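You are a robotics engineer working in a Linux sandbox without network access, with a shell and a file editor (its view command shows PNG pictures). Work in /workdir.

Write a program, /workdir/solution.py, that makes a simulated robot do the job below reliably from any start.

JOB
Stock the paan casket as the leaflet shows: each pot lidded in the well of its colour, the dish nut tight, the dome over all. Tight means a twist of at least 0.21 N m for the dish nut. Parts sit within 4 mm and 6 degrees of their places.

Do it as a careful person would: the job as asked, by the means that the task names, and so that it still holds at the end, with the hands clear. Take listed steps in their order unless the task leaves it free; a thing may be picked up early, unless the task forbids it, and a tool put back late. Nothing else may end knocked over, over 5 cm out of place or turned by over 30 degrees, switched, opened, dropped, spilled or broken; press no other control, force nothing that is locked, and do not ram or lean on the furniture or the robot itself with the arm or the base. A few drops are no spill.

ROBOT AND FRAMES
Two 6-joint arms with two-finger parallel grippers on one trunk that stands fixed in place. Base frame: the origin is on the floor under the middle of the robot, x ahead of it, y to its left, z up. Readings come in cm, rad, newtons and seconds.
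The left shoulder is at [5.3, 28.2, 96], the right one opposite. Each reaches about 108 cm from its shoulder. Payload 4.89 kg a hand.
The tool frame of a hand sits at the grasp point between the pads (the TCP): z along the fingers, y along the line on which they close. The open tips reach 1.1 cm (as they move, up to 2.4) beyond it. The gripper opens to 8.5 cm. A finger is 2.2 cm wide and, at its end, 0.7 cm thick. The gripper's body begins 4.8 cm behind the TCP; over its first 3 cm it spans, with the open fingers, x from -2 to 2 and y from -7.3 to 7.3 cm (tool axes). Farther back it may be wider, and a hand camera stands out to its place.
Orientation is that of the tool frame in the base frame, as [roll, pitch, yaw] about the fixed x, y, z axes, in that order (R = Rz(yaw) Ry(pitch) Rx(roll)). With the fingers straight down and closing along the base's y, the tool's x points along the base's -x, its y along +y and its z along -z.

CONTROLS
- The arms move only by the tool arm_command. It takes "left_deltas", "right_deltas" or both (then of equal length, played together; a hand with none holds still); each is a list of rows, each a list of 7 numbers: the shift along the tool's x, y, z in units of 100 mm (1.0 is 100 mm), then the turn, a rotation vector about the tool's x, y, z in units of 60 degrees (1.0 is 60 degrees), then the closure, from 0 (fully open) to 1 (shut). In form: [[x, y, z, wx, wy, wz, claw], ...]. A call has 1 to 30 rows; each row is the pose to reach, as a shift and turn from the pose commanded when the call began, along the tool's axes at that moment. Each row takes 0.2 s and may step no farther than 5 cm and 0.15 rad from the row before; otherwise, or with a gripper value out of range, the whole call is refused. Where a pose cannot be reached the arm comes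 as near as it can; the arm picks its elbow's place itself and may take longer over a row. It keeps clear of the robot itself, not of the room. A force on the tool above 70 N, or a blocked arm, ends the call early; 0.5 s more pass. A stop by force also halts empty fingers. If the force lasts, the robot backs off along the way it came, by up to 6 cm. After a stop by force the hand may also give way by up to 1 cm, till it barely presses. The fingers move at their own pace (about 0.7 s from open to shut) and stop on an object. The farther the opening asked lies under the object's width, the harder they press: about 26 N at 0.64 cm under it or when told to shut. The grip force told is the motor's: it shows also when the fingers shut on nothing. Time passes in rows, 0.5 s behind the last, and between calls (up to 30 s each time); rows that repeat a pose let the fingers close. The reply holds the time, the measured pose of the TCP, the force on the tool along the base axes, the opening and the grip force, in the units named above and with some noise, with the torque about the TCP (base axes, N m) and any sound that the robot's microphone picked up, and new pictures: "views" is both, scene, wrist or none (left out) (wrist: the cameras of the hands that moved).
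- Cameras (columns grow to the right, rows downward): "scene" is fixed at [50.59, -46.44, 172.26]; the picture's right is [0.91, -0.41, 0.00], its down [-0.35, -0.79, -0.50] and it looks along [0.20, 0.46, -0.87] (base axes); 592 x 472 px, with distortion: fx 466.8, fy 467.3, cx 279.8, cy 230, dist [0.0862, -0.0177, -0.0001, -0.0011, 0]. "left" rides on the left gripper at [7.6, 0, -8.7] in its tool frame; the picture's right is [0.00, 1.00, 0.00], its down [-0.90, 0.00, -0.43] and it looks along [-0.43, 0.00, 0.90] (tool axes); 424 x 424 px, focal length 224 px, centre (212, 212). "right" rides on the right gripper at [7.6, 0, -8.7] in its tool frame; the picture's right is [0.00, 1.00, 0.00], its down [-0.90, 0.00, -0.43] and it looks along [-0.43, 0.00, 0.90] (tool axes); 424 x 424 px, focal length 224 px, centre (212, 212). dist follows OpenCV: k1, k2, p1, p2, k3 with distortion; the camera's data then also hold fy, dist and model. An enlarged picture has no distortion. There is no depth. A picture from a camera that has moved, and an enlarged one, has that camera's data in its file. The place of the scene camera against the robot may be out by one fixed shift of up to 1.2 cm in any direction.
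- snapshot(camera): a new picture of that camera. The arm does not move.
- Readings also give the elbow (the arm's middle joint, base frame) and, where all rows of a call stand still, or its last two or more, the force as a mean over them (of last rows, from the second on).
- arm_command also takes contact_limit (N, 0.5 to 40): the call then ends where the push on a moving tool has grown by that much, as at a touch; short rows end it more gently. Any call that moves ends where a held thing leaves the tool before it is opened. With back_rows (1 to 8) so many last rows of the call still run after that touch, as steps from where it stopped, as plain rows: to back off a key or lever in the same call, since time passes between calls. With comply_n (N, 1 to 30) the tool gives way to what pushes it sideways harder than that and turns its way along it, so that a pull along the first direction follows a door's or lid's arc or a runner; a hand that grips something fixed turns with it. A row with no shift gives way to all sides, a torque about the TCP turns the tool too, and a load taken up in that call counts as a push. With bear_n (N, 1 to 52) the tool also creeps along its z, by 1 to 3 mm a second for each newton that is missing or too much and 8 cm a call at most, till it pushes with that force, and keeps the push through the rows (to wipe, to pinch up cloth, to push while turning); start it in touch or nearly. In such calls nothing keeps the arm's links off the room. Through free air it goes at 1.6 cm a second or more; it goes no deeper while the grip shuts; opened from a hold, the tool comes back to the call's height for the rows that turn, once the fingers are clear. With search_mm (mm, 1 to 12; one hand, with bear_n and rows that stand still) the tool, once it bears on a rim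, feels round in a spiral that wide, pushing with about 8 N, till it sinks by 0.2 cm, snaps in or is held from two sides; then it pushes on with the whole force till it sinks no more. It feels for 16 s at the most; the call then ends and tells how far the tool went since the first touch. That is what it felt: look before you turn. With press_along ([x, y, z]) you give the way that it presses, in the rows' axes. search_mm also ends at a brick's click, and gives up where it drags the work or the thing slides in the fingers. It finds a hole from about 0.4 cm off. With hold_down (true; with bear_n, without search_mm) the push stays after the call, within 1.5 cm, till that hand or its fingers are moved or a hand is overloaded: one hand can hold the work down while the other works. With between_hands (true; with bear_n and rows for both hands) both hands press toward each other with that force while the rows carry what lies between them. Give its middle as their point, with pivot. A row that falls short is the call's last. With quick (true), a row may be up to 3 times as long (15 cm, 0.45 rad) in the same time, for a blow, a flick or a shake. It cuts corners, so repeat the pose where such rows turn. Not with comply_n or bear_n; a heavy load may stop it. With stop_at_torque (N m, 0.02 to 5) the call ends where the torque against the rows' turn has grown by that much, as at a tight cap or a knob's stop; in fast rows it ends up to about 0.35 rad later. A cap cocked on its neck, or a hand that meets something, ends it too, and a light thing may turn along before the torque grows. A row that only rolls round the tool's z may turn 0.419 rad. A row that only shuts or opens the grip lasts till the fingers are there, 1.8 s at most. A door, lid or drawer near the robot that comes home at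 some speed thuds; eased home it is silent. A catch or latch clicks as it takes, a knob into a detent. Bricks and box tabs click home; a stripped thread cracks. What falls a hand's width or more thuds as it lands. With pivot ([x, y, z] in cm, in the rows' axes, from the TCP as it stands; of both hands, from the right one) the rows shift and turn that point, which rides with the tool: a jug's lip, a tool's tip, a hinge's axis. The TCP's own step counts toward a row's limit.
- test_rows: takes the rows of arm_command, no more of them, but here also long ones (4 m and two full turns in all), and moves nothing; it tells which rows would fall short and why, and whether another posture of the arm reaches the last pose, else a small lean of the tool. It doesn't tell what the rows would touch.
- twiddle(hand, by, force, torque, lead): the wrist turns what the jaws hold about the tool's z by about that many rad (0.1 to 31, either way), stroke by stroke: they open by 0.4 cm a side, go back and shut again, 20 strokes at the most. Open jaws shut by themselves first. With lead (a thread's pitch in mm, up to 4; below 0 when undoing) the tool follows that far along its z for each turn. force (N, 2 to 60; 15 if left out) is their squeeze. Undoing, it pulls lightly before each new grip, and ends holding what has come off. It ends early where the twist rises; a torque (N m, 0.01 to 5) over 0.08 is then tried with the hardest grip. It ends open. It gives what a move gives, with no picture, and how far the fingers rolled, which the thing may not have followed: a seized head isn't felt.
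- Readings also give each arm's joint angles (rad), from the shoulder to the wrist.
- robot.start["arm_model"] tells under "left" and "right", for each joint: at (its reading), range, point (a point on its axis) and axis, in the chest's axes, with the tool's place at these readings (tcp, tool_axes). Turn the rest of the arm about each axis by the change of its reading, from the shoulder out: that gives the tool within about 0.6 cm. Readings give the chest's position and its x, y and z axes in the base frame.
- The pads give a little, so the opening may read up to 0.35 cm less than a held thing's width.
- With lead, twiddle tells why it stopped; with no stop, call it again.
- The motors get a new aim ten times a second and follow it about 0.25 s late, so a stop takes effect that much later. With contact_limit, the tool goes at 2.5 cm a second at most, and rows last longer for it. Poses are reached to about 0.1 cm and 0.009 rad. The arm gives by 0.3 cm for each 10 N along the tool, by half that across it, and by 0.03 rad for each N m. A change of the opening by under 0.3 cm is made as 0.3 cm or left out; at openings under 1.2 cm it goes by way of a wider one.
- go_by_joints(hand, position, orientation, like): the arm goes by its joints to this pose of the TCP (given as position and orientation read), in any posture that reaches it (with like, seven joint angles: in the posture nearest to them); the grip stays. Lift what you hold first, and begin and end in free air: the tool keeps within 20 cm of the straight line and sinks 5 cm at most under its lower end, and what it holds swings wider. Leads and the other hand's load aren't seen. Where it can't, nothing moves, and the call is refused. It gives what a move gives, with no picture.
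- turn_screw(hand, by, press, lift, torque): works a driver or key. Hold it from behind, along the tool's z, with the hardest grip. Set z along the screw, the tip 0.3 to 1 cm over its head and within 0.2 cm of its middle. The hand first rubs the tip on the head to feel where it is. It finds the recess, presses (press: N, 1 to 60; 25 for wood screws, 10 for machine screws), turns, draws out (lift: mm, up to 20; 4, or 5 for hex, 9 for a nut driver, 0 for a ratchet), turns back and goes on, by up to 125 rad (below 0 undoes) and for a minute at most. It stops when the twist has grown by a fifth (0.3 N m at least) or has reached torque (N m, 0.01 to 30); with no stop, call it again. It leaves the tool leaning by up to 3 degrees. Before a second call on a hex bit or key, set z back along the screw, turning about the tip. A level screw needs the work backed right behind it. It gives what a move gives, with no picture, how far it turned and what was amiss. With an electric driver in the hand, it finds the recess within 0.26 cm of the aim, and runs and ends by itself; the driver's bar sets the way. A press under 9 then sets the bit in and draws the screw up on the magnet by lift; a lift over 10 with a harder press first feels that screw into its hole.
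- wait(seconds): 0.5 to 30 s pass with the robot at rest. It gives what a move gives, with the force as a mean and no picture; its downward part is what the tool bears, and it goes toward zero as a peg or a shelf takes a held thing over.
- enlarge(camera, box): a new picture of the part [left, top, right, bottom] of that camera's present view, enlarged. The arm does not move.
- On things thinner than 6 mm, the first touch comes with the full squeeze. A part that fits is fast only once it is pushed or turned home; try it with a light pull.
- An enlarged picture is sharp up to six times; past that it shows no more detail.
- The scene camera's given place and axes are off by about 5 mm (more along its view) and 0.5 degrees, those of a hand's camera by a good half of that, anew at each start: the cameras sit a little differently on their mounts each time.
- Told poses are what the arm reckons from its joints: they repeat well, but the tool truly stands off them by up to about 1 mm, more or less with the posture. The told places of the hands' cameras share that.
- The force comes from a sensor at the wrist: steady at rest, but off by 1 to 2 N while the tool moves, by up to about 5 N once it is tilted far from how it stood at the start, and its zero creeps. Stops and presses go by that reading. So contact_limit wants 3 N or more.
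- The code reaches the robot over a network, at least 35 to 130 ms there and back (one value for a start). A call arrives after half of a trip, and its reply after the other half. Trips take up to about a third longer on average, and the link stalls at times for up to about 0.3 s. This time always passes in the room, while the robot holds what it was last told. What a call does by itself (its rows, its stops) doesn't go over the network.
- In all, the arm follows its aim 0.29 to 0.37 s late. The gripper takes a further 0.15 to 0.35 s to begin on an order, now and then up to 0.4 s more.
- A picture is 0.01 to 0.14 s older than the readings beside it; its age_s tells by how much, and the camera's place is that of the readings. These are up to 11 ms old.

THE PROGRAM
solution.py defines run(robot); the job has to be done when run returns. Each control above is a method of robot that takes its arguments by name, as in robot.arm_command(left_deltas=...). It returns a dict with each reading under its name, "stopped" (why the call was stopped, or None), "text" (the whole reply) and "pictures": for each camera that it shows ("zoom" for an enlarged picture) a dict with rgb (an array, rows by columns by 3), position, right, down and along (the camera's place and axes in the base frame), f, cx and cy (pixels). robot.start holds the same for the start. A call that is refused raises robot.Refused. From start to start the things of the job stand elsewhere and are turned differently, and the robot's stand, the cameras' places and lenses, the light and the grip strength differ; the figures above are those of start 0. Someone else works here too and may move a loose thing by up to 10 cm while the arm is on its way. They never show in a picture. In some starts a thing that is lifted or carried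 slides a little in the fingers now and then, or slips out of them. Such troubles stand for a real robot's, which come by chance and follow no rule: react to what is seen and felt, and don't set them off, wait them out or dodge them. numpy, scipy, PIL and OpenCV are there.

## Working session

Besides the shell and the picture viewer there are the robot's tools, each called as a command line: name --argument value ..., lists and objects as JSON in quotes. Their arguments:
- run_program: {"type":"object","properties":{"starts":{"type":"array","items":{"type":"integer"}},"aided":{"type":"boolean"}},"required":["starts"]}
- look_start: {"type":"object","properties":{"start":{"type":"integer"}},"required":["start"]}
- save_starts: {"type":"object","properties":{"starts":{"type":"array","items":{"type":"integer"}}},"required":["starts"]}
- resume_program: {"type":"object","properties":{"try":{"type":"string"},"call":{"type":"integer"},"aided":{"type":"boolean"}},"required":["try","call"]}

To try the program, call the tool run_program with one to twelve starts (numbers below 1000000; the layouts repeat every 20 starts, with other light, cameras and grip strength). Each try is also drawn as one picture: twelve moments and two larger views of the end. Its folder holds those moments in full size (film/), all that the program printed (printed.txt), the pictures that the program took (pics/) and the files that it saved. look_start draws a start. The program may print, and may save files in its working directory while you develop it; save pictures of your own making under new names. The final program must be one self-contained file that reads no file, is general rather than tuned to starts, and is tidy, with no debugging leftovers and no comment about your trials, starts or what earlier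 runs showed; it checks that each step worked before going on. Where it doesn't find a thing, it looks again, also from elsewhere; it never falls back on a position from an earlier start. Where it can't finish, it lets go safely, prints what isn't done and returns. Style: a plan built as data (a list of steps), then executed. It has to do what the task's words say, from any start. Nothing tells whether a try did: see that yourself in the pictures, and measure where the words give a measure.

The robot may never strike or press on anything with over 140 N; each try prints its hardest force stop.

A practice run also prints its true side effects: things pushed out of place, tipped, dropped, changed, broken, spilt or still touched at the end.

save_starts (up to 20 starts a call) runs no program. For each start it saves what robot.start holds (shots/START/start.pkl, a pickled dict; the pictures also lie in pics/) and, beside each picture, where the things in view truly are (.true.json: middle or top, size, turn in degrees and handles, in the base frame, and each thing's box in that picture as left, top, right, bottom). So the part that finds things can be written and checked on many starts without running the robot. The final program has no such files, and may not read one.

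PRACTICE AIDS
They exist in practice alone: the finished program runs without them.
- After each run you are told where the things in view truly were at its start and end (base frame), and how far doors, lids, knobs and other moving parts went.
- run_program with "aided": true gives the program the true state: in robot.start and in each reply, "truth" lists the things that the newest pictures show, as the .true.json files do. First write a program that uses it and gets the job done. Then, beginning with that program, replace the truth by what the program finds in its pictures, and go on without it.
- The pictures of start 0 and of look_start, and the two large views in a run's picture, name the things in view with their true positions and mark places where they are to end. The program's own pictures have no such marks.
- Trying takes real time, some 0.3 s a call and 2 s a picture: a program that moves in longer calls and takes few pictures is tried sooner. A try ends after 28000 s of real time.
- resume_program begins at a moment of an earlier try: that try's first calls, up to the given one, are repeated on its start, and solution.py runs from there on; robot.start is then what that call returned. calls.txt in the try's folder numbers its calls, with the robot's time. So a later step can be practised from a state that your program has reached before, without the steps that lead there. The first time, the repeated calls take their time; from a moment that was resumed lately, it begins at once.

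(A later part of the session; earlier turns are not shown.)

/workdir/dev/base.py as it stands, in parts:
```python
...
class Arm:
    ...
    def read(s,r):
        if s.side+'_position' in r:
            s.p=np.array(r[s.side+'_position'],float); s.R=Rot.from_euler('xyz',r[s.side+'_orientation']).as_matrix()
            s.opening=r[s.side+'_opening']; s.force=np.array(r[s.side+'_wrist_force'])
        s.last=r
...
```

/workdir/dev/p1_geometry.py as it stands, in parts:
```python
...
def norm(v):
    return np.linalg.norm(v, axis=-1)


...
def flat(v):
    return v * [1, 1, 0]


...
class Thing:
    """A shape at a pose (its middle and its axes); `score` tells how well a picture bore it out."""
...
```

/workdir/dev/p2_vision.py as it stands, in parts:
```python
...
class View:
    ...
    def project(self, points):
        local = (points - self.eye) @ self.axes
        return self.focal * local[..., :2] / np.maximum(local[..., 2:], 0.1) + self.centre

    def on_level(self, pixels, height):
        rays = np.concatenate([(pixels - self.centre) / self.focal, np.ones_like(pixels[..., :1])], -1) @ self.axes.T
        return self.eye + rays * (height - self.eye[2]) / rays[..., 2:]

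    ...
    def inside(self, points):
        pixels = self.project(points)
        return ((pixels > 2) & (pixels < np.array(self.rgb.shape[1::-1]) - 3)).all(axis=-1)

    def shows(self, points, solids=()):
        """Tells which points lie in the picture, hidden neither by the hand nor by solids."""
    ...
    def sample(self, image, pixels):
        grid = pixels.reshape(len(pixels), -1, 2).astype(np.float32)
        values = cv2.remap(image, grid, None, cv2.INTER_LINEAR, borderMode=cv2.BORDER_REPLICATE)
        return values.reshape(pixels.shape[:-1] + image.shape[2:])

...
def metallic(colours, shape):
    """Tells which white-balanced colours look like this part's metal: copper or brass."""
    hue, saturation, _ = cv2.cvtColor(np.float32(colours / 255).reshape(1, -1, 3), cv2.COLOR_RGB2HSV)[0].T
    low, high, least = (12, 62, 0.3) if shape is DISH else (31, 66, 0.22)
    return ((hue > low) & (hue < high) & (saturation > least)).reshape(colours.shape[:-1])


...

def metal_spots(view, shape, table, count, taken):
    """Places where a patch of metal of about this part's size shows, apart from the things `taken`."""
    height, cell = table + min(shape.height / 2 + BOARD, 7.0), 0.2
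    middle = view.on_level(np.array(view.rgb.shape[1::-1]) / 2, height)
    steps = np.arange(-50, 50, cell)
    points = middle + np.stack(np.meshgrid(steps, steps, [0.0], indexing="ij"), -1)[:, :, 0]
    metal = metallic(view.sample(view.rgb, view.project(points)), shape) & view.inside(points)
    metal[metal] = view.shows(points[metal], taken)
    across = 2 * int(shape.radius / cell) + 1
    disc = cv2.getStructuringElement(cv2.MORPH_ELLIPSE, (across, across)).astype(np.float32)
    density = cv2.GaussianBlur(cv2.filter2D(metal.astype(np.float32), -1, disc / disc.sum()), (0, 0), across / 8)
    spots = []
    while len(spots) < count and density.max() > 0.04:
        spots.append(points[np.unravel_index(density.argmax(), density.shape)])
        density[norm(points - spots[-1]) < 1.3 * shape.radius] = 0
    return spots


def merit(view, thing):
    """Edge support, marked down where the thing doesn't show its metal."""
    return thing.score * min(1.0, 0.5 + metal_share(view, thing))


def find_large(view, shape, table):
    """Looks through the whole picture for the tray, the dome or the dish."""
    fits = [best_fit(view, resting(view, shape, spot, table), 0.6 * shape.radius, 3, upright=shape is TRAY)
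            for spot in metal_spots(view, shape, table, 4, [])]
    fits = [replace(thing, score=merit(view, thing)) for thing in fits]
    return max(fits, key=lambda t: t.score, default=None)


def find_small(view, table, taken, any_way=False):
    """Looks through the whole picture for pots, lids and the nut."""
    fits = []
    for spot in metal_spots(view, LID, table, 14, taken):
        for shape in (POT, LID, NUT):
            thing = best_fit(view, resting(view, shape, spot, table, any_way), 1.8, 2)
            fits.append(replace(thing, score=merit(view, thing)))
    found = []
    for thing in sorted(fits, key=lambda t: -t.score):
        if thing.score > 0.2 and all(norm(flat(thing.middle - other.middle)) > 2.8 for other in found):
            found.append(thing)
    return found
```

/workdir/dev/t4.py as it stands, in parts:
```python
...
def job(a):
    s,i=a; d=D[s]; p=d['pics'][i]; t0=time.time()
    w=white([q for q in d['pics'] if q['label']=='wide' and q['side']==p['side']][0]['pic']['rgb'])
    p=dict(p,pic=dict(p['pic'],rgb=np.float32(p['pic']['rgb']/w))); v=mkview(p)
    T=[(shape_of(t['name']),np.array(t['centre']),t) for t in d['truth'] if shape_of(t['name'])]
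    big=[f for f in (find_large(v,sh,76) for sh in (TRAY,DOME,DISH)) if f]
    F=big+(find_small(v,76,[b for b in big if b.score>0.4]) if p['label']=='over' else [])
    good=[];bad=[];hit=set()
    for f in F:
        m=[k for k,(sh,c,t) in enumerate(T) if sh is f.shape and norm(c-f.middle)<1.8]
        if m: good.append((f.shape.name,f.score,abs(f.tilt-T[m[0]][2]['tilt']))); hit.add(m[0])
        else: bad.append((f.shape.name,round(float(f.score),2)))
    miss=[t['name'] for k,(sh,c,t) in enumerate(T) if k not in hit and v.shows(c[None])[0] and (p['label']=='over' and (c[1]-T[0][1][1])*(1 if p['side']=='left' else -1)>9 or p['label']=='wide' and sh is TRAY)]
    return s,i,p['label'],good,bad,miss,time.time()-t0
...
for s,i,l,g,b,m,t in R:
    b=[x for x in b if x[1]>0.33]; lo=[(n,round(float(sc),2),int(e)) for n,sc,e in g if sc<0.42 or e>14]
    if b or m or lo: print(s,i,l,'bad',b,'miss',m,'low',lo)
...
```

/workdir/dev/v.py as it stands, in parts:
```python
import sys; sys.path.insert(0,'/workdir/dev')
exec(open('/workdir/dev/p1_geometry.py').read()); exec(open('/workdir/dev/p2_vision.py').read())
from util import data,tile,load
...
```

View /workdir/pics/a.png

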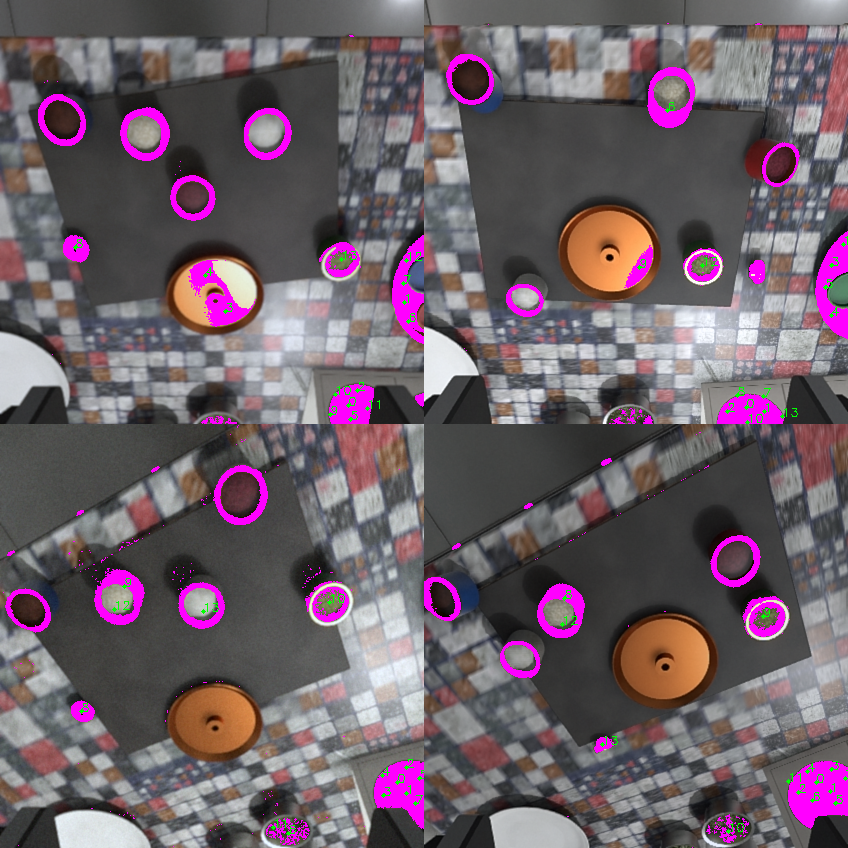

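```bash
cd /workdir/dev; python3 - <<'E'
s=open('p2_vision.py').read()
a=s.index('def metal_spots'); b=s.index('def merit')
s=s[:a]+'''def metal_spots(view, shape, table, count, taken=(), back=np.inf):
    """Places, nearer than `back`, where metal of about this part's size shows beside the things `taken`."""
    height, cell = table + min(shape.height / 2 + BOARD, 7.0), 0.2
    middle = view.on_level(np.array(view.rgb.shape[1::-1]) / 2, height)
    steps = np.arange(-50, 50, cell)
    points = middle + np.stack(np.meshgrid(steps, steps, [0.0], indexing="ij"), -1)[:, :, 0]
    pixels = view.project(points)
    metal = metallic(view.sample(view.rgb, pixels), shape) & view.inside(points) & (points[..., 0] < back)
    metal[metal] = view.shows(view.on_level(pixels[metal], table), taken)
    if taken:
        metal = cv2.morphologyEx(metal.astype(np.uint8), cv2.MORPH_OPEN, np.ones((1, 1), np.uint8))
    across = 2 * int(shape.radius / cell) + 3
    disc = cv2.getStructuringElement(cv2.MORPH_ELLIPSE, (across, across)).astype(np.float32)
    density = cv2.GaussianBlur(cv2.filter2D(metal.astype(np.float32), -1, disc / disc.sum()), (0, 0), across / 8)
    spots = []
    while len(spots) < count and density.max() > 0.04:
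        spots.append(points[np.unravel_index(density.argmax(), density.shape)])
        density[norm(points - spots[-1]) < 1.4 * shape.radius] = 0
    return spots


'''.replace('''    if taken:
        metal = cv2.morphologyEx(metal.astype(np.uint8), cv2.MORPH_OPEN, np.ones((1, 1), np.uint8))
''','')+s[b:]
s=s.replace('def find_large(view, shape, table):','def find_large(view, shape, table, back=np.inf):').replace('metal_spots(view, shape, table, 4, [])','metal_spots(view, shape, table, 5, back=back)')
s=s.replace('def find_small(view, table, taken, any_way=False):','def find_small(view, table, taken, back, any_way=False):').replace('metal_spots(view, LID, table, 14, taken)','metal_spots(view, LID, table, 20, taken, back)')
s=s.replace('''        if thing.score > 0.2 and all(norm(flat(thing.middle - other.middle)) > 2.8 for other in found):
''','''        if thing.score > 0.2 and not any(overlap(thing, other) for other in (*found, *taken)):
''')
s=s.replace('def find_large(','''def overlap(a, b):
    return norm(flat(a.middle - b.middle)) < a.shape.radius + b.shape.radius - 0.7


def find_large(''')
open('p2_vision.py','w').write(s)
s=open('t4.py').read()
s=s.replace("    F=big+(find_small(v,76,[b for b in big if b.score>0.4]) if","    tr=Thing(TRAY,T[0][1]); big=[b for b in big if p['label']=='wide' or b.shape is not TRAY]\n    F=big+(find_small(v,76,[tr]+[b for b in big if b.score>0.45],T[0][1][0]+15) if")
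s=s.replace("find_large(v,sh,76)","find_large(v,sh,76,np.inf if sh is TRAY else T[0][1][0]+18)").replace("and sh is TRAY)]","and k==0)]").replace("x[1]>0.33","x[1]>0.3")
open('t4.py','w').write(s)
E
export OMP_NUM_THREADS=1 OPENBLAS_NUM_THREADS=1; python3 t4.py
```

```text
100 1 wide bad [('dome', 0.37)] miss [] low []
100 4 over bad [('nut', 0.35)] miss [] low [('pot', 0.67, 15), ('nut', 0.41, 7)]
100 5 over bad [('lid', 0.43)] miss ['green pot'] low [('pot', 0.63, 15), ('nut', 0.39, 3)]
101 1 wide bad [('dome', 0.38)] miss [] low []
101 4 over bad [('lid', 0.48), ('nut', 0.31)] miss ['green pot'] low [('nut', 0.41, 2)]
101 5 over bad [('nut', 0.31)] miss [] low [('pot', 0.41, 11), ('nut', 0.36, 1)]
107 0 wide bad [('dome', 0.42)] miss [] low []
107 1 wide bad [('dome', 0.34)] miss [] low []
107 2 over bad [('nut', 0.32)] miss [] low []
107 4 over bad [('nut', 0.41)] miss [] low [('pot', 0.71, 14), ('nut', 0.62, 19)]
107 5 over bad [] miss [] low [('pot', 0.78, 18)]
112 1 wide bad [('dome', 0.43)] miss [] low []
112 4 over bad [('lid', 0.43), ('nut', 0.35)] miss ['green pot'] low [('pot', 0.8, 14), ('pot', 0.59, 15), ('nut', 0.41, 3)]
112 5 over bad [('dome', 0.48), ('lid', 0.44), ('nut', 0.35)] miss ['green pot'] low []
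113 1 wide bad [('dome', 0.41)] miss [] low []
113 4 over bad [('dome', 0.42)] miss [] low []
113 5 over bad [] miss [] low [('pot', 0.63, 25), ('nut', 0.26, 67)]
114 1 wide bad [('dome', 0.36)] miss [] low []
114 4 over bad [('lid', 0.44)] miss ['green pot', 'dish nut'] low []
114 5 over bad [('lid', 0.49)] miss ['green pot'] low [('nut', 0.33, 11)]
116 1 wide bad [('dome', 0.32)] miss [] low []
116 4 over bad [] miss [] low [('pot', 0.7, 15), ('pot', 0.63, 15)]
116 5 over bad [('lid', 0.49), ('nut', 0.34)] miss ['green pot'] low [('nut', 0.36, 0)]
119 0 wide bad [] miss [] low [('dome', 0.41, 5)]
119 1 wide bad [('dome', 0.34)] miss [] low []
119 2 over bad [('nut', 0.37)] miss [] low []
119 4 over bad [] miss [] low [('pot', 0.75, 17)]
119 5 over bad [] miss [] low [('nut', 0.42, 0)]
wide tray 16 [0.5  0.53 0.58] false 0
wide dome 7 [0.41 0.49 0.57] false 0.43
wide dish 10 [0.54 0.55 0.62] false 0.3
over dome 16 [0.59 0.59 0.62] false 0.48
over dish 16 [0.58 0.6  0.72] false 0.3
over pot 72 [0.41 0.5  0.63] false 0
over lid 79 [0.48 0.54 0.68] false 0.49
over nut 15 [0.26 0.35 0.41] false 0.41
13.379809379577637
```

```bash
cd /workdir; ls; ls dev; cat dev/p1_geometry.py
```

```text
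dev
mont.py
pics
runs
shots
solution.py
start0
tab.py
tab2.py
aid.py
base.py
cams.pkl
dims.py
e1.py
e2.py
e3.py
e4.py
e5.py
fits.pkl
fits_tray.pkl
mk.sh
p1_geometry.py
p2_vision.py
t1.py
t2.py
t3.py
t4.py
util.py
v.py
"""Stock the paan casket: pots into their wells, lids, leaf dish, nut, dome.

Every part is a turned shape, so one edge fitter finds them all in the hand cameras' pictures.
Lengths are in cm, angles in degrees unless a name says otherwise.
"""
import itertools
from dataclasses import dataclass, field, replace

import cv2
import numpy as np
from numpy.lib.stride_tricks import sliding_window_view
from scipy.spatial.transform import Rotation

UP = np.array([0.0, 0.0, 1.0])
FINGERS_DOWN = np.diag([-1.0, 1.0, -1.0])


class Trouble(Exception):
    """A step didn't work as planned."""


# ---------------------------------------------------------------- geometry

def norm(v):
    return np.linalg.norm(v, axis=-1)


def unit(v):
    v = np.asarray(v, float)
    return v / np.maximum(norm(v), 1e-9)[..., None]


def flat(v):
    return v * [1, 1, 0]


def wrap(degrees):
    return (degrees + 180) % 360 - 180


def bearing(v):
    return np.degrees(np.arctan2(v[1], v[0]))


def heading(degrees):
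    a = np.radians(degrees)
    return np.stack([np.cos(a), np.sin(a), 0 * a], -1)


def angle(a, b):
    return np.degrees(np.arccos(np.clip(unit(a) @ unit(b), -1, 1)))


def spin(vector):
    return Rotation.from_rotvec(vector).as_matrix()


def turn(axis, degrees):
    return spin(unit(axis) * np.radians(degrees))


def swing(a, b):
    """The shortest rotation that takes direction a to direction b."""
    axis = np.cross(a, b)
    return turn(axis if norm(axis) > 1e-6 else np.cross(a, [0.6, 0.8, 0.0]), angle(a, b))


def directions(limit, step):
    """Unit vectors about `step` apart that lean up to `limit` from the vertical."""
    found = []
    for lean in np.arange(0, limit + 1, step):
        count = max(1, round(360 * np.sin(np.radians(lean)) / step))
        found += [turn(heading(a), lean) @ UP for a in np.arange(count) * 360 / count]
    return found


class Shape:
    """A solid of revolution. Its outline is a list of (radius, height, marks).

    Marks: 'e' the corner shows as a ring-shaped edge; and for the face up to the next corner:
    's' its silhouette shows, 'm' it is bare metal, 'c' it carries the part's colour.
    """

    def __init__(self, name, outline, grip=None):
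        self.name = name
        self.grip = grip
        self.marks = [corner[2] for corner in outline]
        self.start = np.array([corner[:2] for corner in outline], float)
        self.radius, self.height = self.start.max(axis=0)
        self.start[:, 1] -= self.height / 2
        self.run = np.roll(self.start, -1, axis=0) - self.start
        self.size = np.hypot(*self.start.T).max()

    def marked(self, mark):
        return [i for i, marks in enumerate(self.marks) if mark in marks]

    @staticmethod
    def ring(radius, height, spacing):
        count = max(8, int(2 * np.pi * radius / spacing))
        out = heading((np.arange(count) + 0.5) * 360 / count)
        return radius * out + height * UP, np.cross(UP, out)

    def edges(self, eye, spacing):
        """Points on the rings and silhouettes as seen from `eye`, and the edges' directions."""
        found = [self.ring(*self.start[i], spacing) for i in self.marked("e")]
        for i in self.marked("s"):
            (r, z), (dr, dz) = self.start[i], self.run[i]
            cosine = (r * dz + dr * (eye[2] - z)) / (dz * np.hypot(eye[0], eye[1]) + 1e-9)
            if abs(cosine) < 1:
                count = max(1, int(np.hypot(dr, dz) / spacing))
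                t = ((np.arange(count) + 0.5) / count)[:, None]
                for side in (-1, 1):
                    out = heading(bearing(eye) + side * np.degrees(np.arccos(cosine)))
                    line = dr * out + dz * UP
                    found.append((r * out + z * UP + t * line, np.tile(unit(line), (count, 1))))
        return [np.concatenate(part) for part in zip(*found)]

    def surface(self, spacing, mark=""):
        """Points spread over the faces that bear this mark (all faces if none is given)."""
        rings = [np.zeros((0, 3))]
        for i in self.marked(mark):
            count = int(np.ceil(norm(self.run[i]) / spacing))
            steps = (np.arange(count) + (0.5 if mark else 0.0)) / count
            rings += [self.ring(*(self.start[i] + t * self.run[i]), spacing)[0] for t in steps]
        return np.concatenate(rings)

    def hides(self, points, eye):
        """Tells for each point whether the solid lies between it and the eye."""
        ray = unit(eye - points)
        (r, z), (dr, dz) = self.start.T, self.run.T
        dz = np.where(np.abs(dz) < 1e-3, 1e-3, dz)
        share, rate = (points[:, 2:] - z) / dz, ray[:, 2:] / dz
        a = (ray[:, :2] ** 2).sum(1)[:, None] - (dr * rate) ** 2
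        b = (points[:, :2] * ray[:, :2]).sum(1)[:, None] - (r + dr * share) * dr * rate
        c = (points[:, :2] ** 2).sum(1)[:, None] - (r + dr * share) ** 2
        hit = False
        with np.errstate(invalid="ignore", divide="ignore"):
            root = np.sqrt(b * b - a * c)
            for t in ((root - b) / a, (-root - b) / a):
                hit = hit | (t > 0.06) & (t < norm(eye - points)[:, None]) & (np.abs(share + t * rate - 0.5) <= 0.5)
        return hit.any(axis=1)

    def depth(self, axis):
        """How far the solid reaches below its middle when its axis points this way."""
        return (self.start[:, 0] * np.hypot(axis[0], axis[1]) - self.start[:, 1] * axis[2]).max()


@dataclass(frozen=True)
class Grip:
    """A cylindrical stretch of a part for the pads: its width and its ends above the part's foot."""
    width: float
    low: float
    high: float


POT = Shape("pot", [
    (0, 0, ""), (1.8, 0, ""), (1.99, 0.2, "esc"), (1.99, 2.92, ""), (2.02, 2.92, "em"), (2.03, 3.4, "em"),
    (1.76, 3.4, "e"), (1.76, 2.4, ""), (0, 2.4, "")], Grip(4.05, 1.5, 3.4))
LID = Shape("lid", [
    (0, 0, "m"), (1.5, 0, "esm"), (1.68, 0.6, "m"), (2.07, 0.6, "em"), (2.08, 0.8, "em"), (0.45, 1.2, "m"),
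    (0.67, 1.45, "sm"), (0.67, 2.3, "em"), (0, 2.5, "")], Grip(1.34, 1.35, 2.35))
NUT = Shape("nut", [
    (0.42, 0, "em"), (0.8, 0, "esm"), (0.8, 0.42, "m"), (1.3, 0.48, ""), (1.38, 0.56, "esm"), (1.38, 1.3, ""),
    (1.31, 1.4, "em"), (0.42, 1.4, "e")], Grip(2.8, 0.25, 1.35))
DISH = Shape("dish", [
    (0.43, 0, ""), (5.0, 0, ""), (5.8, 1.04, "em"), (4.9, 0.28, "em"), (1.08, 0.28, "es"), (1.08, 1.6, "e"),
    (0.43, 1.6, "e")], Grip(2.16, 0.55, 1.6))
DOME = Shape("dome", [
    (0, 0, ""), (7.76, 0, "es"), (7.83, 6.72, "esm"), (7.52, 7.7, "sm"), (6.4, 9.0, "sm"), (4.8, 10.1, "sm"),
    (2.8, 10.7, "m"), (1.29, 10.95, "e"), (0.6, 11.4, ""), (0.6, 11.8, ""), (1.08, 12.2, "es"), (1.08, 13.55, "e"),
    (0, 14.1, "")], Grip(2.16, 11.9, 13.6))
TRAY = Shape("tray", [
    (0, 0, ""), (8.1, 0, ""), (8.68, 1.8, "em"), (8.25, 1.8, "em"), (7.9, 0.5, "e"), (1.07, 0.5, "e"),
    (0.58, 1.3, "s"), (0.58, 5.55, ""), (1.09, 6.12, "e"), (1.1, 6.42, "e"), (0.38, 6.42, "s"), (0.38, 9.1, ""),
    (0.3, 9.3, "e"), (0, 9.3, "")], Grip(2.18, 5.2, 6.4))
WELL = Shape("well", [
    (0, 0, ""), (2.38, 0, "ec"), (2.41, 0.7, "ec"), (2.22, 0.7, "c"), (2.13, 0.53, "ec"), (2.12, 0.02, ""), (0, 0.02, "")])

WELL_CIRCLE = 4.89      # from the post to the middle of a well
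TRAY_FLOOR = 0.5        # these are heights above the tray's foot
POT_SEAT = 0.5
LID_SEAT = 3.33
DISH_SEAT = 6.38
NUT_SEAT = 7.98
DOME_SEAT = 0.42
THREAD_START = 8.75
THREAD_PITCH = 0.125
BOARD = 0.8             # thickness of the boards that the parts lie on or lean against


@dataclass(eq=False)
class Thing:
    """A shape at a pose (its middle and its axes); `score` tells how well a picture bore it out."""
    shape: Shape
    middle: np.ndarray
    axes: np.ndarray = field(default_factory=lambda: np.eye(3))
    score: float = 0.0

    @classmethod
    def standing(cls, shape, foot):
        return cls(shape, foot + shape.height / 2 * UP)

    @property
    def axis(self):
        return self.axes[:, 2]

    @property
    def tilt(self):
        return angle(self.axis, UP)

    def at(self, height):
        """The point on the axis at this height above the foot."""
        return self.middle + (height - self.shape.height / 2) * self.axis

    def inward(self, points):
        return (points - self.middle) @ self.axes

    def outward(self, points):
        return points @ self.axes.T + self.middle

    def moved(self, shift, rotation):
        return replace(self, middle=rotation @ self.middle + shift, axes=rotation @ self.axes)

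    def seat(self, shape, height, well=None):
        """A part of this shape as it sits on this tray, on the post or over a well."""
        aside = 0 if well is None else WELL_CIRCLE * self.axes @ heading(72.0 * well)
        return Thing.standing(shape, self.at(height) + aside)

    def solids(self):
        wells = [self.seat(WELL, TRAY_FLOOR, k) for k in range(5)] if self.shape is TRAY else []
        return [self] + wells


def tip_reach(opening):
    """How far the finger tips reach beyond the TCP; the linkage swings them forward as they close."""
    return np.sqrt(5.75 ** 2 - (opening / 2 - 0.55) ** 2) - 3.3


def hand_boxes(opening):
    """Boxes (low and high corners, tool axes) round the fingers, the linkage, the body and the camera."""
    half, tip = opening / 2, tip_reach(opening)
    finger = np.array([[[-1.1, half, tip - 1.4], [1.1, half + 0.85, tip]],
                       [[-1.1, half, tip - 3.0], [1.1, half + 1.3, tip - 1.4]],
                       [[-1.4, half, tip - 3.8], [1.4, half + 2.0, tip - 3.0]],
                       [[-2.0, half, tip - 5.8], [2.0, half + 3.1, tip - 3.8]],
                       [[-2.0, 0.6 * half, -6.0], [2.0, half + 3.1, tip - 4.6]]])
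    other = np.sort(finger * [1, -1, 1], axis=1)
    body = [[[-2.0, -7.3, -9.5], [2.0, 7.3, -5.8]], [[-4.2, -4.5, -30.0], [4.2, 4.5, -7.8]],
            [[2.0, -2.6, -13.5], [10.3, 2.6, -7.3]]]
    return np.concatenate([finger, other, body])


def hand_hides(points, eye, opening):
    """Tells for points in tool axes whether the hand lies between them and its camera."""
    boxes = hand_boxes(opening)[:-1]
    t = (boxes[None] - points[:, None, None]) / (eye - points + 1e-9)[:, None, None]
    enter, leave = t.min(axis=2).max(axis=2), t.max(axis=2).min(axis=2)
    return ((enter < leave) & (leave > 0) & (enter < 1)).any(axis=1)
```

```bash
cd /workdir; cat dev/p2_vision.py; cat dev/v.py; cat dev/util.py
```

```text
# ---------------------------------------------------------------- vision

class View:
    """A picture of a hand camera, with the hand's pose and opening when it was taken."""

    def __init__(self, rgb, eye, axes, focal, centre, hand):
        self.rgb, self.eye, self.axes, self.focal, self.centre, self.hand = rgb, eye, axes, focal, centre, hand
        self.image = cv2.GaussianBlur(np.log(rgb.astype(np.float32) + 25), (0, 0), 0.7)
        self.blockers = []

    def project(self, points):
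        local = (points - self.eye) @ self.axes
        return self.focal * local[..., :2] / np.maximum(local[..., 2:], 0.1) + self.centre

    def on_level(self, pixels, height):
        rays = np.concatenate([(pixels - self.centre) / self.focal, np.ones_like(pixels[..., :1])], -1) @ self.axes.T
        return self.eye + rays * (height - self.eye[2]) / rays[..., 2:]

    def scale(self, point):
        """Pixels to the cm at this point."""
        return self.focal / max((point - self.eye) @ self.axes[:, 2], 1.0)

    def inside(self, points):
        pixels = self.project(points)
        return ((pixels > 2) & (pixels < np.array(self.rgb.shape[1::-1]) - 3)).all(axis=-1)

    def shows(self, points, solids=()):
        """Tells which points lie in the picture, hidden neither by the hand nor by solids."""
        tcp, axes, opening = self.hand
        seen = self.inside(points) & ~hand_hides((points - tcp) @ axes, (self.eye - tcp) @ axes, opening)
        rays = unit(points - self.eye)
        for solid in (*solids, *self.blockers):
            near = seen & (norm(np.cross(rays, solid.middle - self.eye)) < solid.shape.size)
            if near.any():
                seen[near] = ~solid.shape.hides(solid.inward(points[near]), solid.inward(self.eye))
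        return seen

    def sample(self, image, pixels):
        grid = pixels.reshape(len(pixels), -1, 2).astype(np.float32)
        values = cv2.remap(image, grid, None, cv2.INTER_LINEAR, borderMode=cv2.BORDER_REPLICATE)
        return values.reshape(pixels.shape[:-1] + image.shape[2:])

    def edges(self, thing, spacing, gauge=None):
        """The visible edge points of a thing, their pixels and the edges' normals in the picture."""
        solids, points, lines = thing.solids(), [], []
        for solid in solids:
            local, along = solid.shape.edges(solid.inward(self.eye), spacing)
            points.append(solid.outward(local))
            lines.append(along @ solid.axes.T)
        points, lines = np.concatenate(points), np.concatenate(lines)
        seen = self.shows(points, solids)
        points, lines = points[seen], lines[seen]
        pixels = self.project(points)
        along = self.project(points + 0.01 * lines) - pixels
        long = norm(along) > 0.004 * self.scale(thing.middle)
        return points[long], pixels[long], unit(along[long])[:, ::-1] * [1, -1]

    def colours(self, thing, mark, solids=None):
        """The colours of the visible faces that bear this mark."""
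        points = thing.outward(thing.shape.surface(thing.shape.size / 12, mark))
        points = points[self.shows(points, solids or [thing])]
        return self.sample(self.rgb, self.project(points)).astype(float) if len(points) else np.zeros((0, 3))

    def edge_peaks(self, pixels, normals, reach):
        """Along each normal: the offsets of the picture's edges within `reach` pixels, and their clarity."""
        offsets = np.arange(-np.ceil(reach) - 2, np.ceil(reach) + 3)
        across = pixels[:, None] + offsets[:, None] * normals[:, None]
        along = normals[:, None, ::-1] * [1, -1]
        strips = [self.sample(self.image, across + k * along) for k in (-1.5, 0, 1.5)]
        mean = sum(strips) / 3
        slope = norm(mean[:, 2:] - mean[:, :-2]) / 2
        skew = norm(strips[2] - strips[0])[:, 2:-2] / 3
        before, peak, after = slope[:, :-2], slope[:, 1:-1], slope[:, 2:]
        crest = (peak >= before) & (peak > after)
        shift = np.where(crest, (after - before) / (2 * (2 * peak - before - after) + 1e-9), 0)
        clarity = crest * peak ** 2 / (peak ** 2 + (3 * skew) ** 2 + 0.025 ** 2)
        return offsets[2:-2] + shift, clarity, peak

    def edge_field(self, point, half, step):
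        """Edge directions in a small picture that looks straight at a point, `step` cm to the pixel."""
        axes = swing(self.axes[:, 2], point - self.eye) @ self.axes
        grid = np.arange(-half, half + 1) * step
        points = point + grid[None, :, None] * axes[:, 0] + grid[:, None, None] * axes[:, 1]
        smooth = cv2.GaussianBlur(self.image, (0, 0), max(0.3, 0.5 * step * self.scale(point)))
        patch = self.sample(smooth, self.project(points))
        gy, gx = np.gradient(patch, axis=(0, 1))
        xx, yy, xy = [cv2.GaussianBlur((a * b).sum(-1), (0, 0), 0.8) for a, b in ((gx, gx), (gy, gy), (gx, gy))]
        return axes, np.stack([xx - yy, 2 * xy], -1) / (xx + yy + 0.06 ** 2)[..., None]


def search(view, guesses, spread, keep=4):
    """Slides each guessed pose across the picture by up to `spread`; gives those that match best."""
    point, shape = guesses[0].middle, guesses[0].shape
    step = max(shape.size / 28, 0.9 / view.scale(point))
    slide = int(np.ceil(spread / step))
    half = slide + int(1.35 * shape.size / step) + 4
    axes, directions_seen = view.edge_field(point, half, step)
    windows = sliding_window_view(directions_seen, (2 * slide + 1,) * 2, axis=(0, 1))
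    distance, found = norm(point - view.eye), []
    for guess in guesses:
        points, pixels, normals = view.edges(guess, 2.5 * step)
        if len(points) < 12:
            continue
        ends = view.on_level(pixels + normals[:, ::-1] * [1, -1], points[:, 2:])
        local = (np.stack([points, ends]) - view.eye) @ axes
        first, second = local[..., :2] / local[..., 2:] * distance / step
        dx, dy = unit(second - first).T
        column, row = np.clip(np.round(first).astype(int) + half - slide, 0, len(windows) - 1).T
        match = np.einsum("nk,nkij->ij", np.stack([dy * dy - dx * dx, -2 * dx * dy], 1), windows[row, column])
        down, right = np.array(np.unravel_index(match.argmax(), match.shape)) - slide
        shift = step * (right * axes[:, 0] + down * axes[:, 1])
        ray = guess.middle + shift - view.eye
        middle = view.eye + ray * (guess.middle[2] - view.eye[2]) / ray[2]
        found.append(replace(guess, middle=middle, score=match.max() / (len(points) + 15)))
    best = []
    for thing in sorted(found, key=lambda t: -t.score):
        if len(best) < keep and not any(alike(thing, other) for other in best):
            best.append(thing)
    return best


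def alike(a, b):
    return a.shape is not TRAY and norm(a.middle - b.middle) < 0.5 and angle(a.axis, b.axis) < 15


def edge_equations(view, thing, width):
    """Matches the thing's edges to the picture's; gives points, gradients (px/cm), offsets (px), weights."""
    points, pixels, normals = view.edges(thing, max(thing.shape.size / 30, 3 / view.scale(thing.middle)))
    if len(points) < 8:
        return np.zeros((0, 3)), np.zeros((0, 3)), np.zeros(0), np.zeros(0)
    offsets, clarity, strength = view.edge_peaks(pixels, normals, 2.5 * width)
    weights = clarity * np.exp(-0.5 * (offsets / width) ** 2)
    pick = np.arange(len(points)), (weights * np.sqrt(strength)).argmax(axis=1)
    local = (points - view.eye) @ view.axes
    slant = -(normals * local[:, :2]).sum(1, keepdims=True) / local[:, 2:]
    gradient = (view.focal / local[:, 2:] * np.hstack([normals, slant])) @ view.axes.T
    return points, gradient, offsets[pick], weights[pick]


def widths(view, thing, rough):
    """Ever narrower bands (px) in which edges are matched."""
    scale = view.scale(thing.middle)
    return np.geomspace(max(1.5, rough * scale), 1.0, 7)


def refine(view, thing, rough=0.1, firmness=1.0, upright=False):
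    """Fits the pose to the picture's edges. The guessed height counts with this firmness (1/cm)."""
    height = thing.middle[2]
    for width in widths(view, thing, rough):
        points, gradient, offsets, weights = edge_equations(view, thing, width)
        rows = np.hstack([gradient, np.cross(points - thing.middle, gradient)])
        weights = weights / (4 * width ** 2)
        damping = np.diag([0.3, 0.3, 0.3 + firmness ** 2, *[1e9 if upright else 3.0] * 2, 3.0])
        pull = np.array([0, 0, firmness ** 2 * (height - thing.middle[2]), 0, 0, 0])
        step = np.linalg.solve(rows.T * weights @ rows + damping, rows.T @ (weights * offsets) + pull)
        thing = replace(thing, middle=thing.middle + step[:3], axes=spin(step[3:]) @ thing.axes)
    return replace(thing, score=support(view, thing))


def support(view, thing):
    """The share of the thing's visible edges that the picture shows."""
    weights = edge_equations(view, thing, max(1.0, 0.025 * view.scale(thing.middle)))[3]
    return weights.sum() / (len(weights) + 15)


def best_fit(view, guesses, spread, keep=4, firmness=2.0, upright=False):
    """The pose that the picture supports best, starting from guesses that are within `spread`."""
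    rough = guesses[0].shape.size / 28
    fits = [refine(view, thing, rough, firmness, upright) for thing in search(view, guesses, spread, keep)]
    if not fits:
        return replace(guesses[0], score=0.0)
    best = max(fits, key=lambda t: t.score)
    if best.score > 0.25:
        for stretch in (-0.025, 0.025):
            deeper = replace(best, middle=best.middle + stretch * (best.middle - view.eye))
            if abs(deeper.middle[2] - best.middle[2]) * firmness < 2:
                fits.append(refine(view, deeper, rough / 2, firmness, upright))
    return max(fits, key=lambda t: t.score)


def resting(view, shape, point, table, any_way=False):
    """Poses in which a part may rest on the table or a board, along the line of sight to a point."""
    if shape is TRAY:
        poses = [(turn(UP, yaw), 0.0) for yaw in range(0, 72, 6)]
    else:
        limit, step = {DISH: (10, 10), DOME: (5, 5)}.get(shape, (180, 15) if any_way or shape is NUT else (30, 15))
        poses = [(swing(UP, axis), BOARD / 4) for axis in directions(limit, step)] + [(np.eye(3), BOARD)]
    pixel = view.project(point)
    return [Thing(shape, view.on_level(pixel, table + lift + shape.depth(axes[:, 2])), axes) for axes, lift in poses]


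def metallic(colours, shape):
    """Tells which white-balanced colours look like this part's metal: copper or brass."""
    hue, saturation, _ = cv2.cvtColor(np.float32(colours / 255).reshape(1, -1, 3), cv2.COLOR_RGB2HSV)[0].T
    low, high, least = (12, 62, 0.3) if shape is DISH else (31, 66, 0.22)
    return ((hue > low) & (hue < high) & (saturation > least)).reshape(colours.shape[:-1])


def metal_share(view, thing):
    colours = view.colours(thing, "m")
    return metallic(colours, thing.shape).mean() if len(colours) else 0.0


def metal_spots(view, shape, table, count, taken=(), back=np.inf):
    """Places, nearer than `back`, where metal of about this part's size shows beside the things `taken`."""
    height, cell = table + min(shape.height / 2 + BOARD, 7.0), 0.2
    middle = view.on_level(np.array(view.rgb.shape[1::-1]) / 2, height)
    steps = np.arange(-50, 50, cell)
    points = middle + np.stack(np.meshgrid(steps, steps, [0.0], indexing="ij"), -1)[:, :, 0]
    pixels = view.project(points)
    metal = metallic(view.sample(view.rgb, pixels), shape) & view.inside(points) & (points[..., 0] < back)
    metal[metal] = view.shows(view.on_level(pixels[metal], table), taken)
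    across = 2 * int(shape.radius / cell) + 3
    disc = cv2.getStructuringElement(cv2.MORPH_ELLIPSE, (across, across)).astype(np.float32)
    density = cv2.GaussianBlur(cv2.filter2D(metal.astype(np.float32), -1, disc / disc.sum()), (0, 0), across / 8)
    spots = []
    while len(spots) < count and density.max() > 0.04:
        spots.append(points[np.unravel_index(density.argmax(), density.shape)])
        density[norm(points - spots[-1]) < 1.4 * shape.radius] = 0
    return spots


def merit(view, thing):
    """Edge support, marked down where the thing doesn't show its metal."""
    return thing.score * min(1.0, 0.5 + metal_share(view, thing))


def overlap(a, b):
    return norm(flat(a.middle - b.middle)) < a.shape.radius + b.shape.radius - 0.7


def find_large(view, shape, table, back=np.inf):
    """Looks through the whole picture for the tray, the dome or the dish."""
    fits = [best_fit(view, resting(view, shape, spot, table), 0.6 * shape.radius, 3, upright=shape is TRAY)
            for spot in metal_spots(view, shape, table, 5, back=back)]
    fits = [replace(thing, score=merit(view, thing)) for thing in fits]
    return max(fits, key=lambda t: t.score, default=None)


def find_small(view, table, taken, back, any_way=False):
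    """Looks through the whole picture for pots, lids and the nut."""
    fits = []
    for spot in metal_spots(view, LID, table, 20, taken, back):
        for shape in (POT, LID, NUT):
            thing = best_fit(view, resting(view, shape, spot, table, any_way), 1.8, 2)
            fits.append(replace(thing, score=merit(view, thing)))
    found = []
    for thing in sorted(fits, key=lambda t: -t.score):
        if thing.score > 0.2 and not any(overlap(thing, other) for other in (*found, *taken)):
            found.append(thing)
    return found
import sys; sys.path.insert(0,'/workdir/dev')
exec(open('/workdir/dev/p1_geometry.py').read()); exec(open('/workdir/dev/p2_vision.py').read())
from util import data,tile,load
import pickle,glob,time
def mkview(p):
    c=p['pic']; A=np.stack([c['right'],c['down'],c['along']],1); u,_,vt=np.linalg.svd(A)
    return View(c['rgb'],np.array(c['position']),u@vt,c['f'],np.array([c['cx'],c['cy']])-0.5,(p['p'],p['R'],p['opening']))
def shape_of(n): return TRAY if 'tray' in n else LID if 'lid' in n else NUT if 'nut' in n else DISH if 'dish' in n else DOME if 'dome' in n and 'board' not in n else POT if n.endswith('pot') else None
def draw(v,things,size=None,txt='',around=None):
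    im=v.rgb[:,:,::-1].copy(); k=2; im=cv2.resize(im,None,fx=k,fy=k,interpolation=cv2.INTER_CUBIC)
    for t in things:
        P,px,n=v.edges(t,max(t.shape.size/25,3/v.scale(t.middle)))
        for q in px: cv2.circle(im,tuple(np.round((q+0.5)*k-0.5).astype(int)),1,(255,0,255),-1)
    if around is not None:
        u,w=((v.project(things[0].middle)+0.5)*k).astype(int); h=int(around*v.scale(things[0].middle)*k)
        im=cv2.getRectSubPix(im,(2*h,2*h),(float(u),float(w)))
    im=im[::-1,::-1].copy()
    if size: im=cv2.resize(im,(size,size),interpolation=cv2.INTER_AREA)
    cv2.putText(im,txt,(2,11),0,0.4,(0,255,255)); return im
def white(rgb):
    px=rgb[:250].reshape(-1,3).astype(float)+1; px=px[(px.min(1)>50)&(px.max(1)<245)]
    return np.median(px/px.mean(1,keepdims=True),0)
import json,cv2,numpy as np
def load(f):
    f=f[:-4] if f.endswith('.png') else f
    c=json.load(open(f+'.json')); c={k:(np.array(v) if isinstance(v,list) else v) for k,v in c.items()}
    c['rgb']=cv2.imread(f+'.png')[:,:,::-1].copy(); return c
def proj(c,P):
    d=np.asarray(P,float)-c['position']; z=d@c['along']
    return np.stack([c['cx']+c['f']*(d@c['right'])/z,c['cy']+c['f']*(d@c['down'])/z],-1)
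def plane(c,o,ex,ey,xr,yr,k,grid=0.5):
    xs=np.arange(xr[0],xr[1],1/k); ys=np.arange(yr[1],yr[0],-1/k)
    P=np.asarray(o)+xs[None,:,None]*ex+ys[:,None,None]*ey
    uv=proj(c,P).astype(np.float32)-0.5
    im=cv2.remap(c['rgb'][:,:,::-1].copy(),uv[...,0],uv[...,1],cv2.INTER_CUBIC)
    im=(255*(im/255.)**0.7).astype(np.uint8)
    ov=im.copy()
    for x in np.arange(np.ceil(xr[0]/grid)*grid,xr[1],grid):
        u=int(round((x-xr[0])*k)); cv2.line(ov,(u,0),(u,im.shape[0]),(255,255,0),1); cv2.putText(im,'%g'%round(x,2),(u+1,10),0,0.35,(255,255,255));cv2.putText(ov,'%g'%round(x,2),(u+1,10),0,0.35,(255,255,255))
    for y in np.arange(np.ceil(yr[0]/grid)*grid,yr[1],grid):
        v=int(round((yr[1]-y)*k)); cv2.line(ov,(0,v),(im.shape[1],v),(255,255,0),1); cv2.putText(im,'%g'%round(y,2),(1,v-1),0,0.35,(255,255,255));cv2.putText(ov,'%g'%round(y,2),(1,v-1),0,0.35,(255,255,255))
    return cv2.addWeighted(im,0.65,ov,0.35,0)
def side(c,o,xr,yr,k,grid=0.5):
    o=np.array(o,float); d=o-c['position']; d[2]=0; d/=np.linalg.norm(d)
    return plane(c,o,np.array([d[1],-d[0],0]),np.array([0,0,1.]),xr,yr,k,grid)
def tile(ims,cols):
    h=max(i.shape[0] for i in ims); w=max(i.shape[1] for i in ims)
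    o=np.zeros((h*((len(ims)+cols-1)//cols),w*cols,3),np.uint8)
    for n,i in enumerate(ims): o[n//cols*h:n//cols*h+i.shape[0],n%cols*w:n%cols*w+i.shape[1]]=i
    return o
import pickle,glob
def data():
    return {int(f.split('start')[1].split('/')[0]):pickle.load(open(f,'rb')) for f in sorted(glob.glob('/workdir/runs/008_*/data.pkl'))}
def bgr(p,s=None,txt=''):
    im=p['rgb'][::-1,::-1,::-1].copy()
    if s: im=cv2.resize(im,(s,s),interpolation=cv2.INTER_AREA)
    cv2.putText(im,txt,(2,11),0,0.4,(0,255,255)); return im
```

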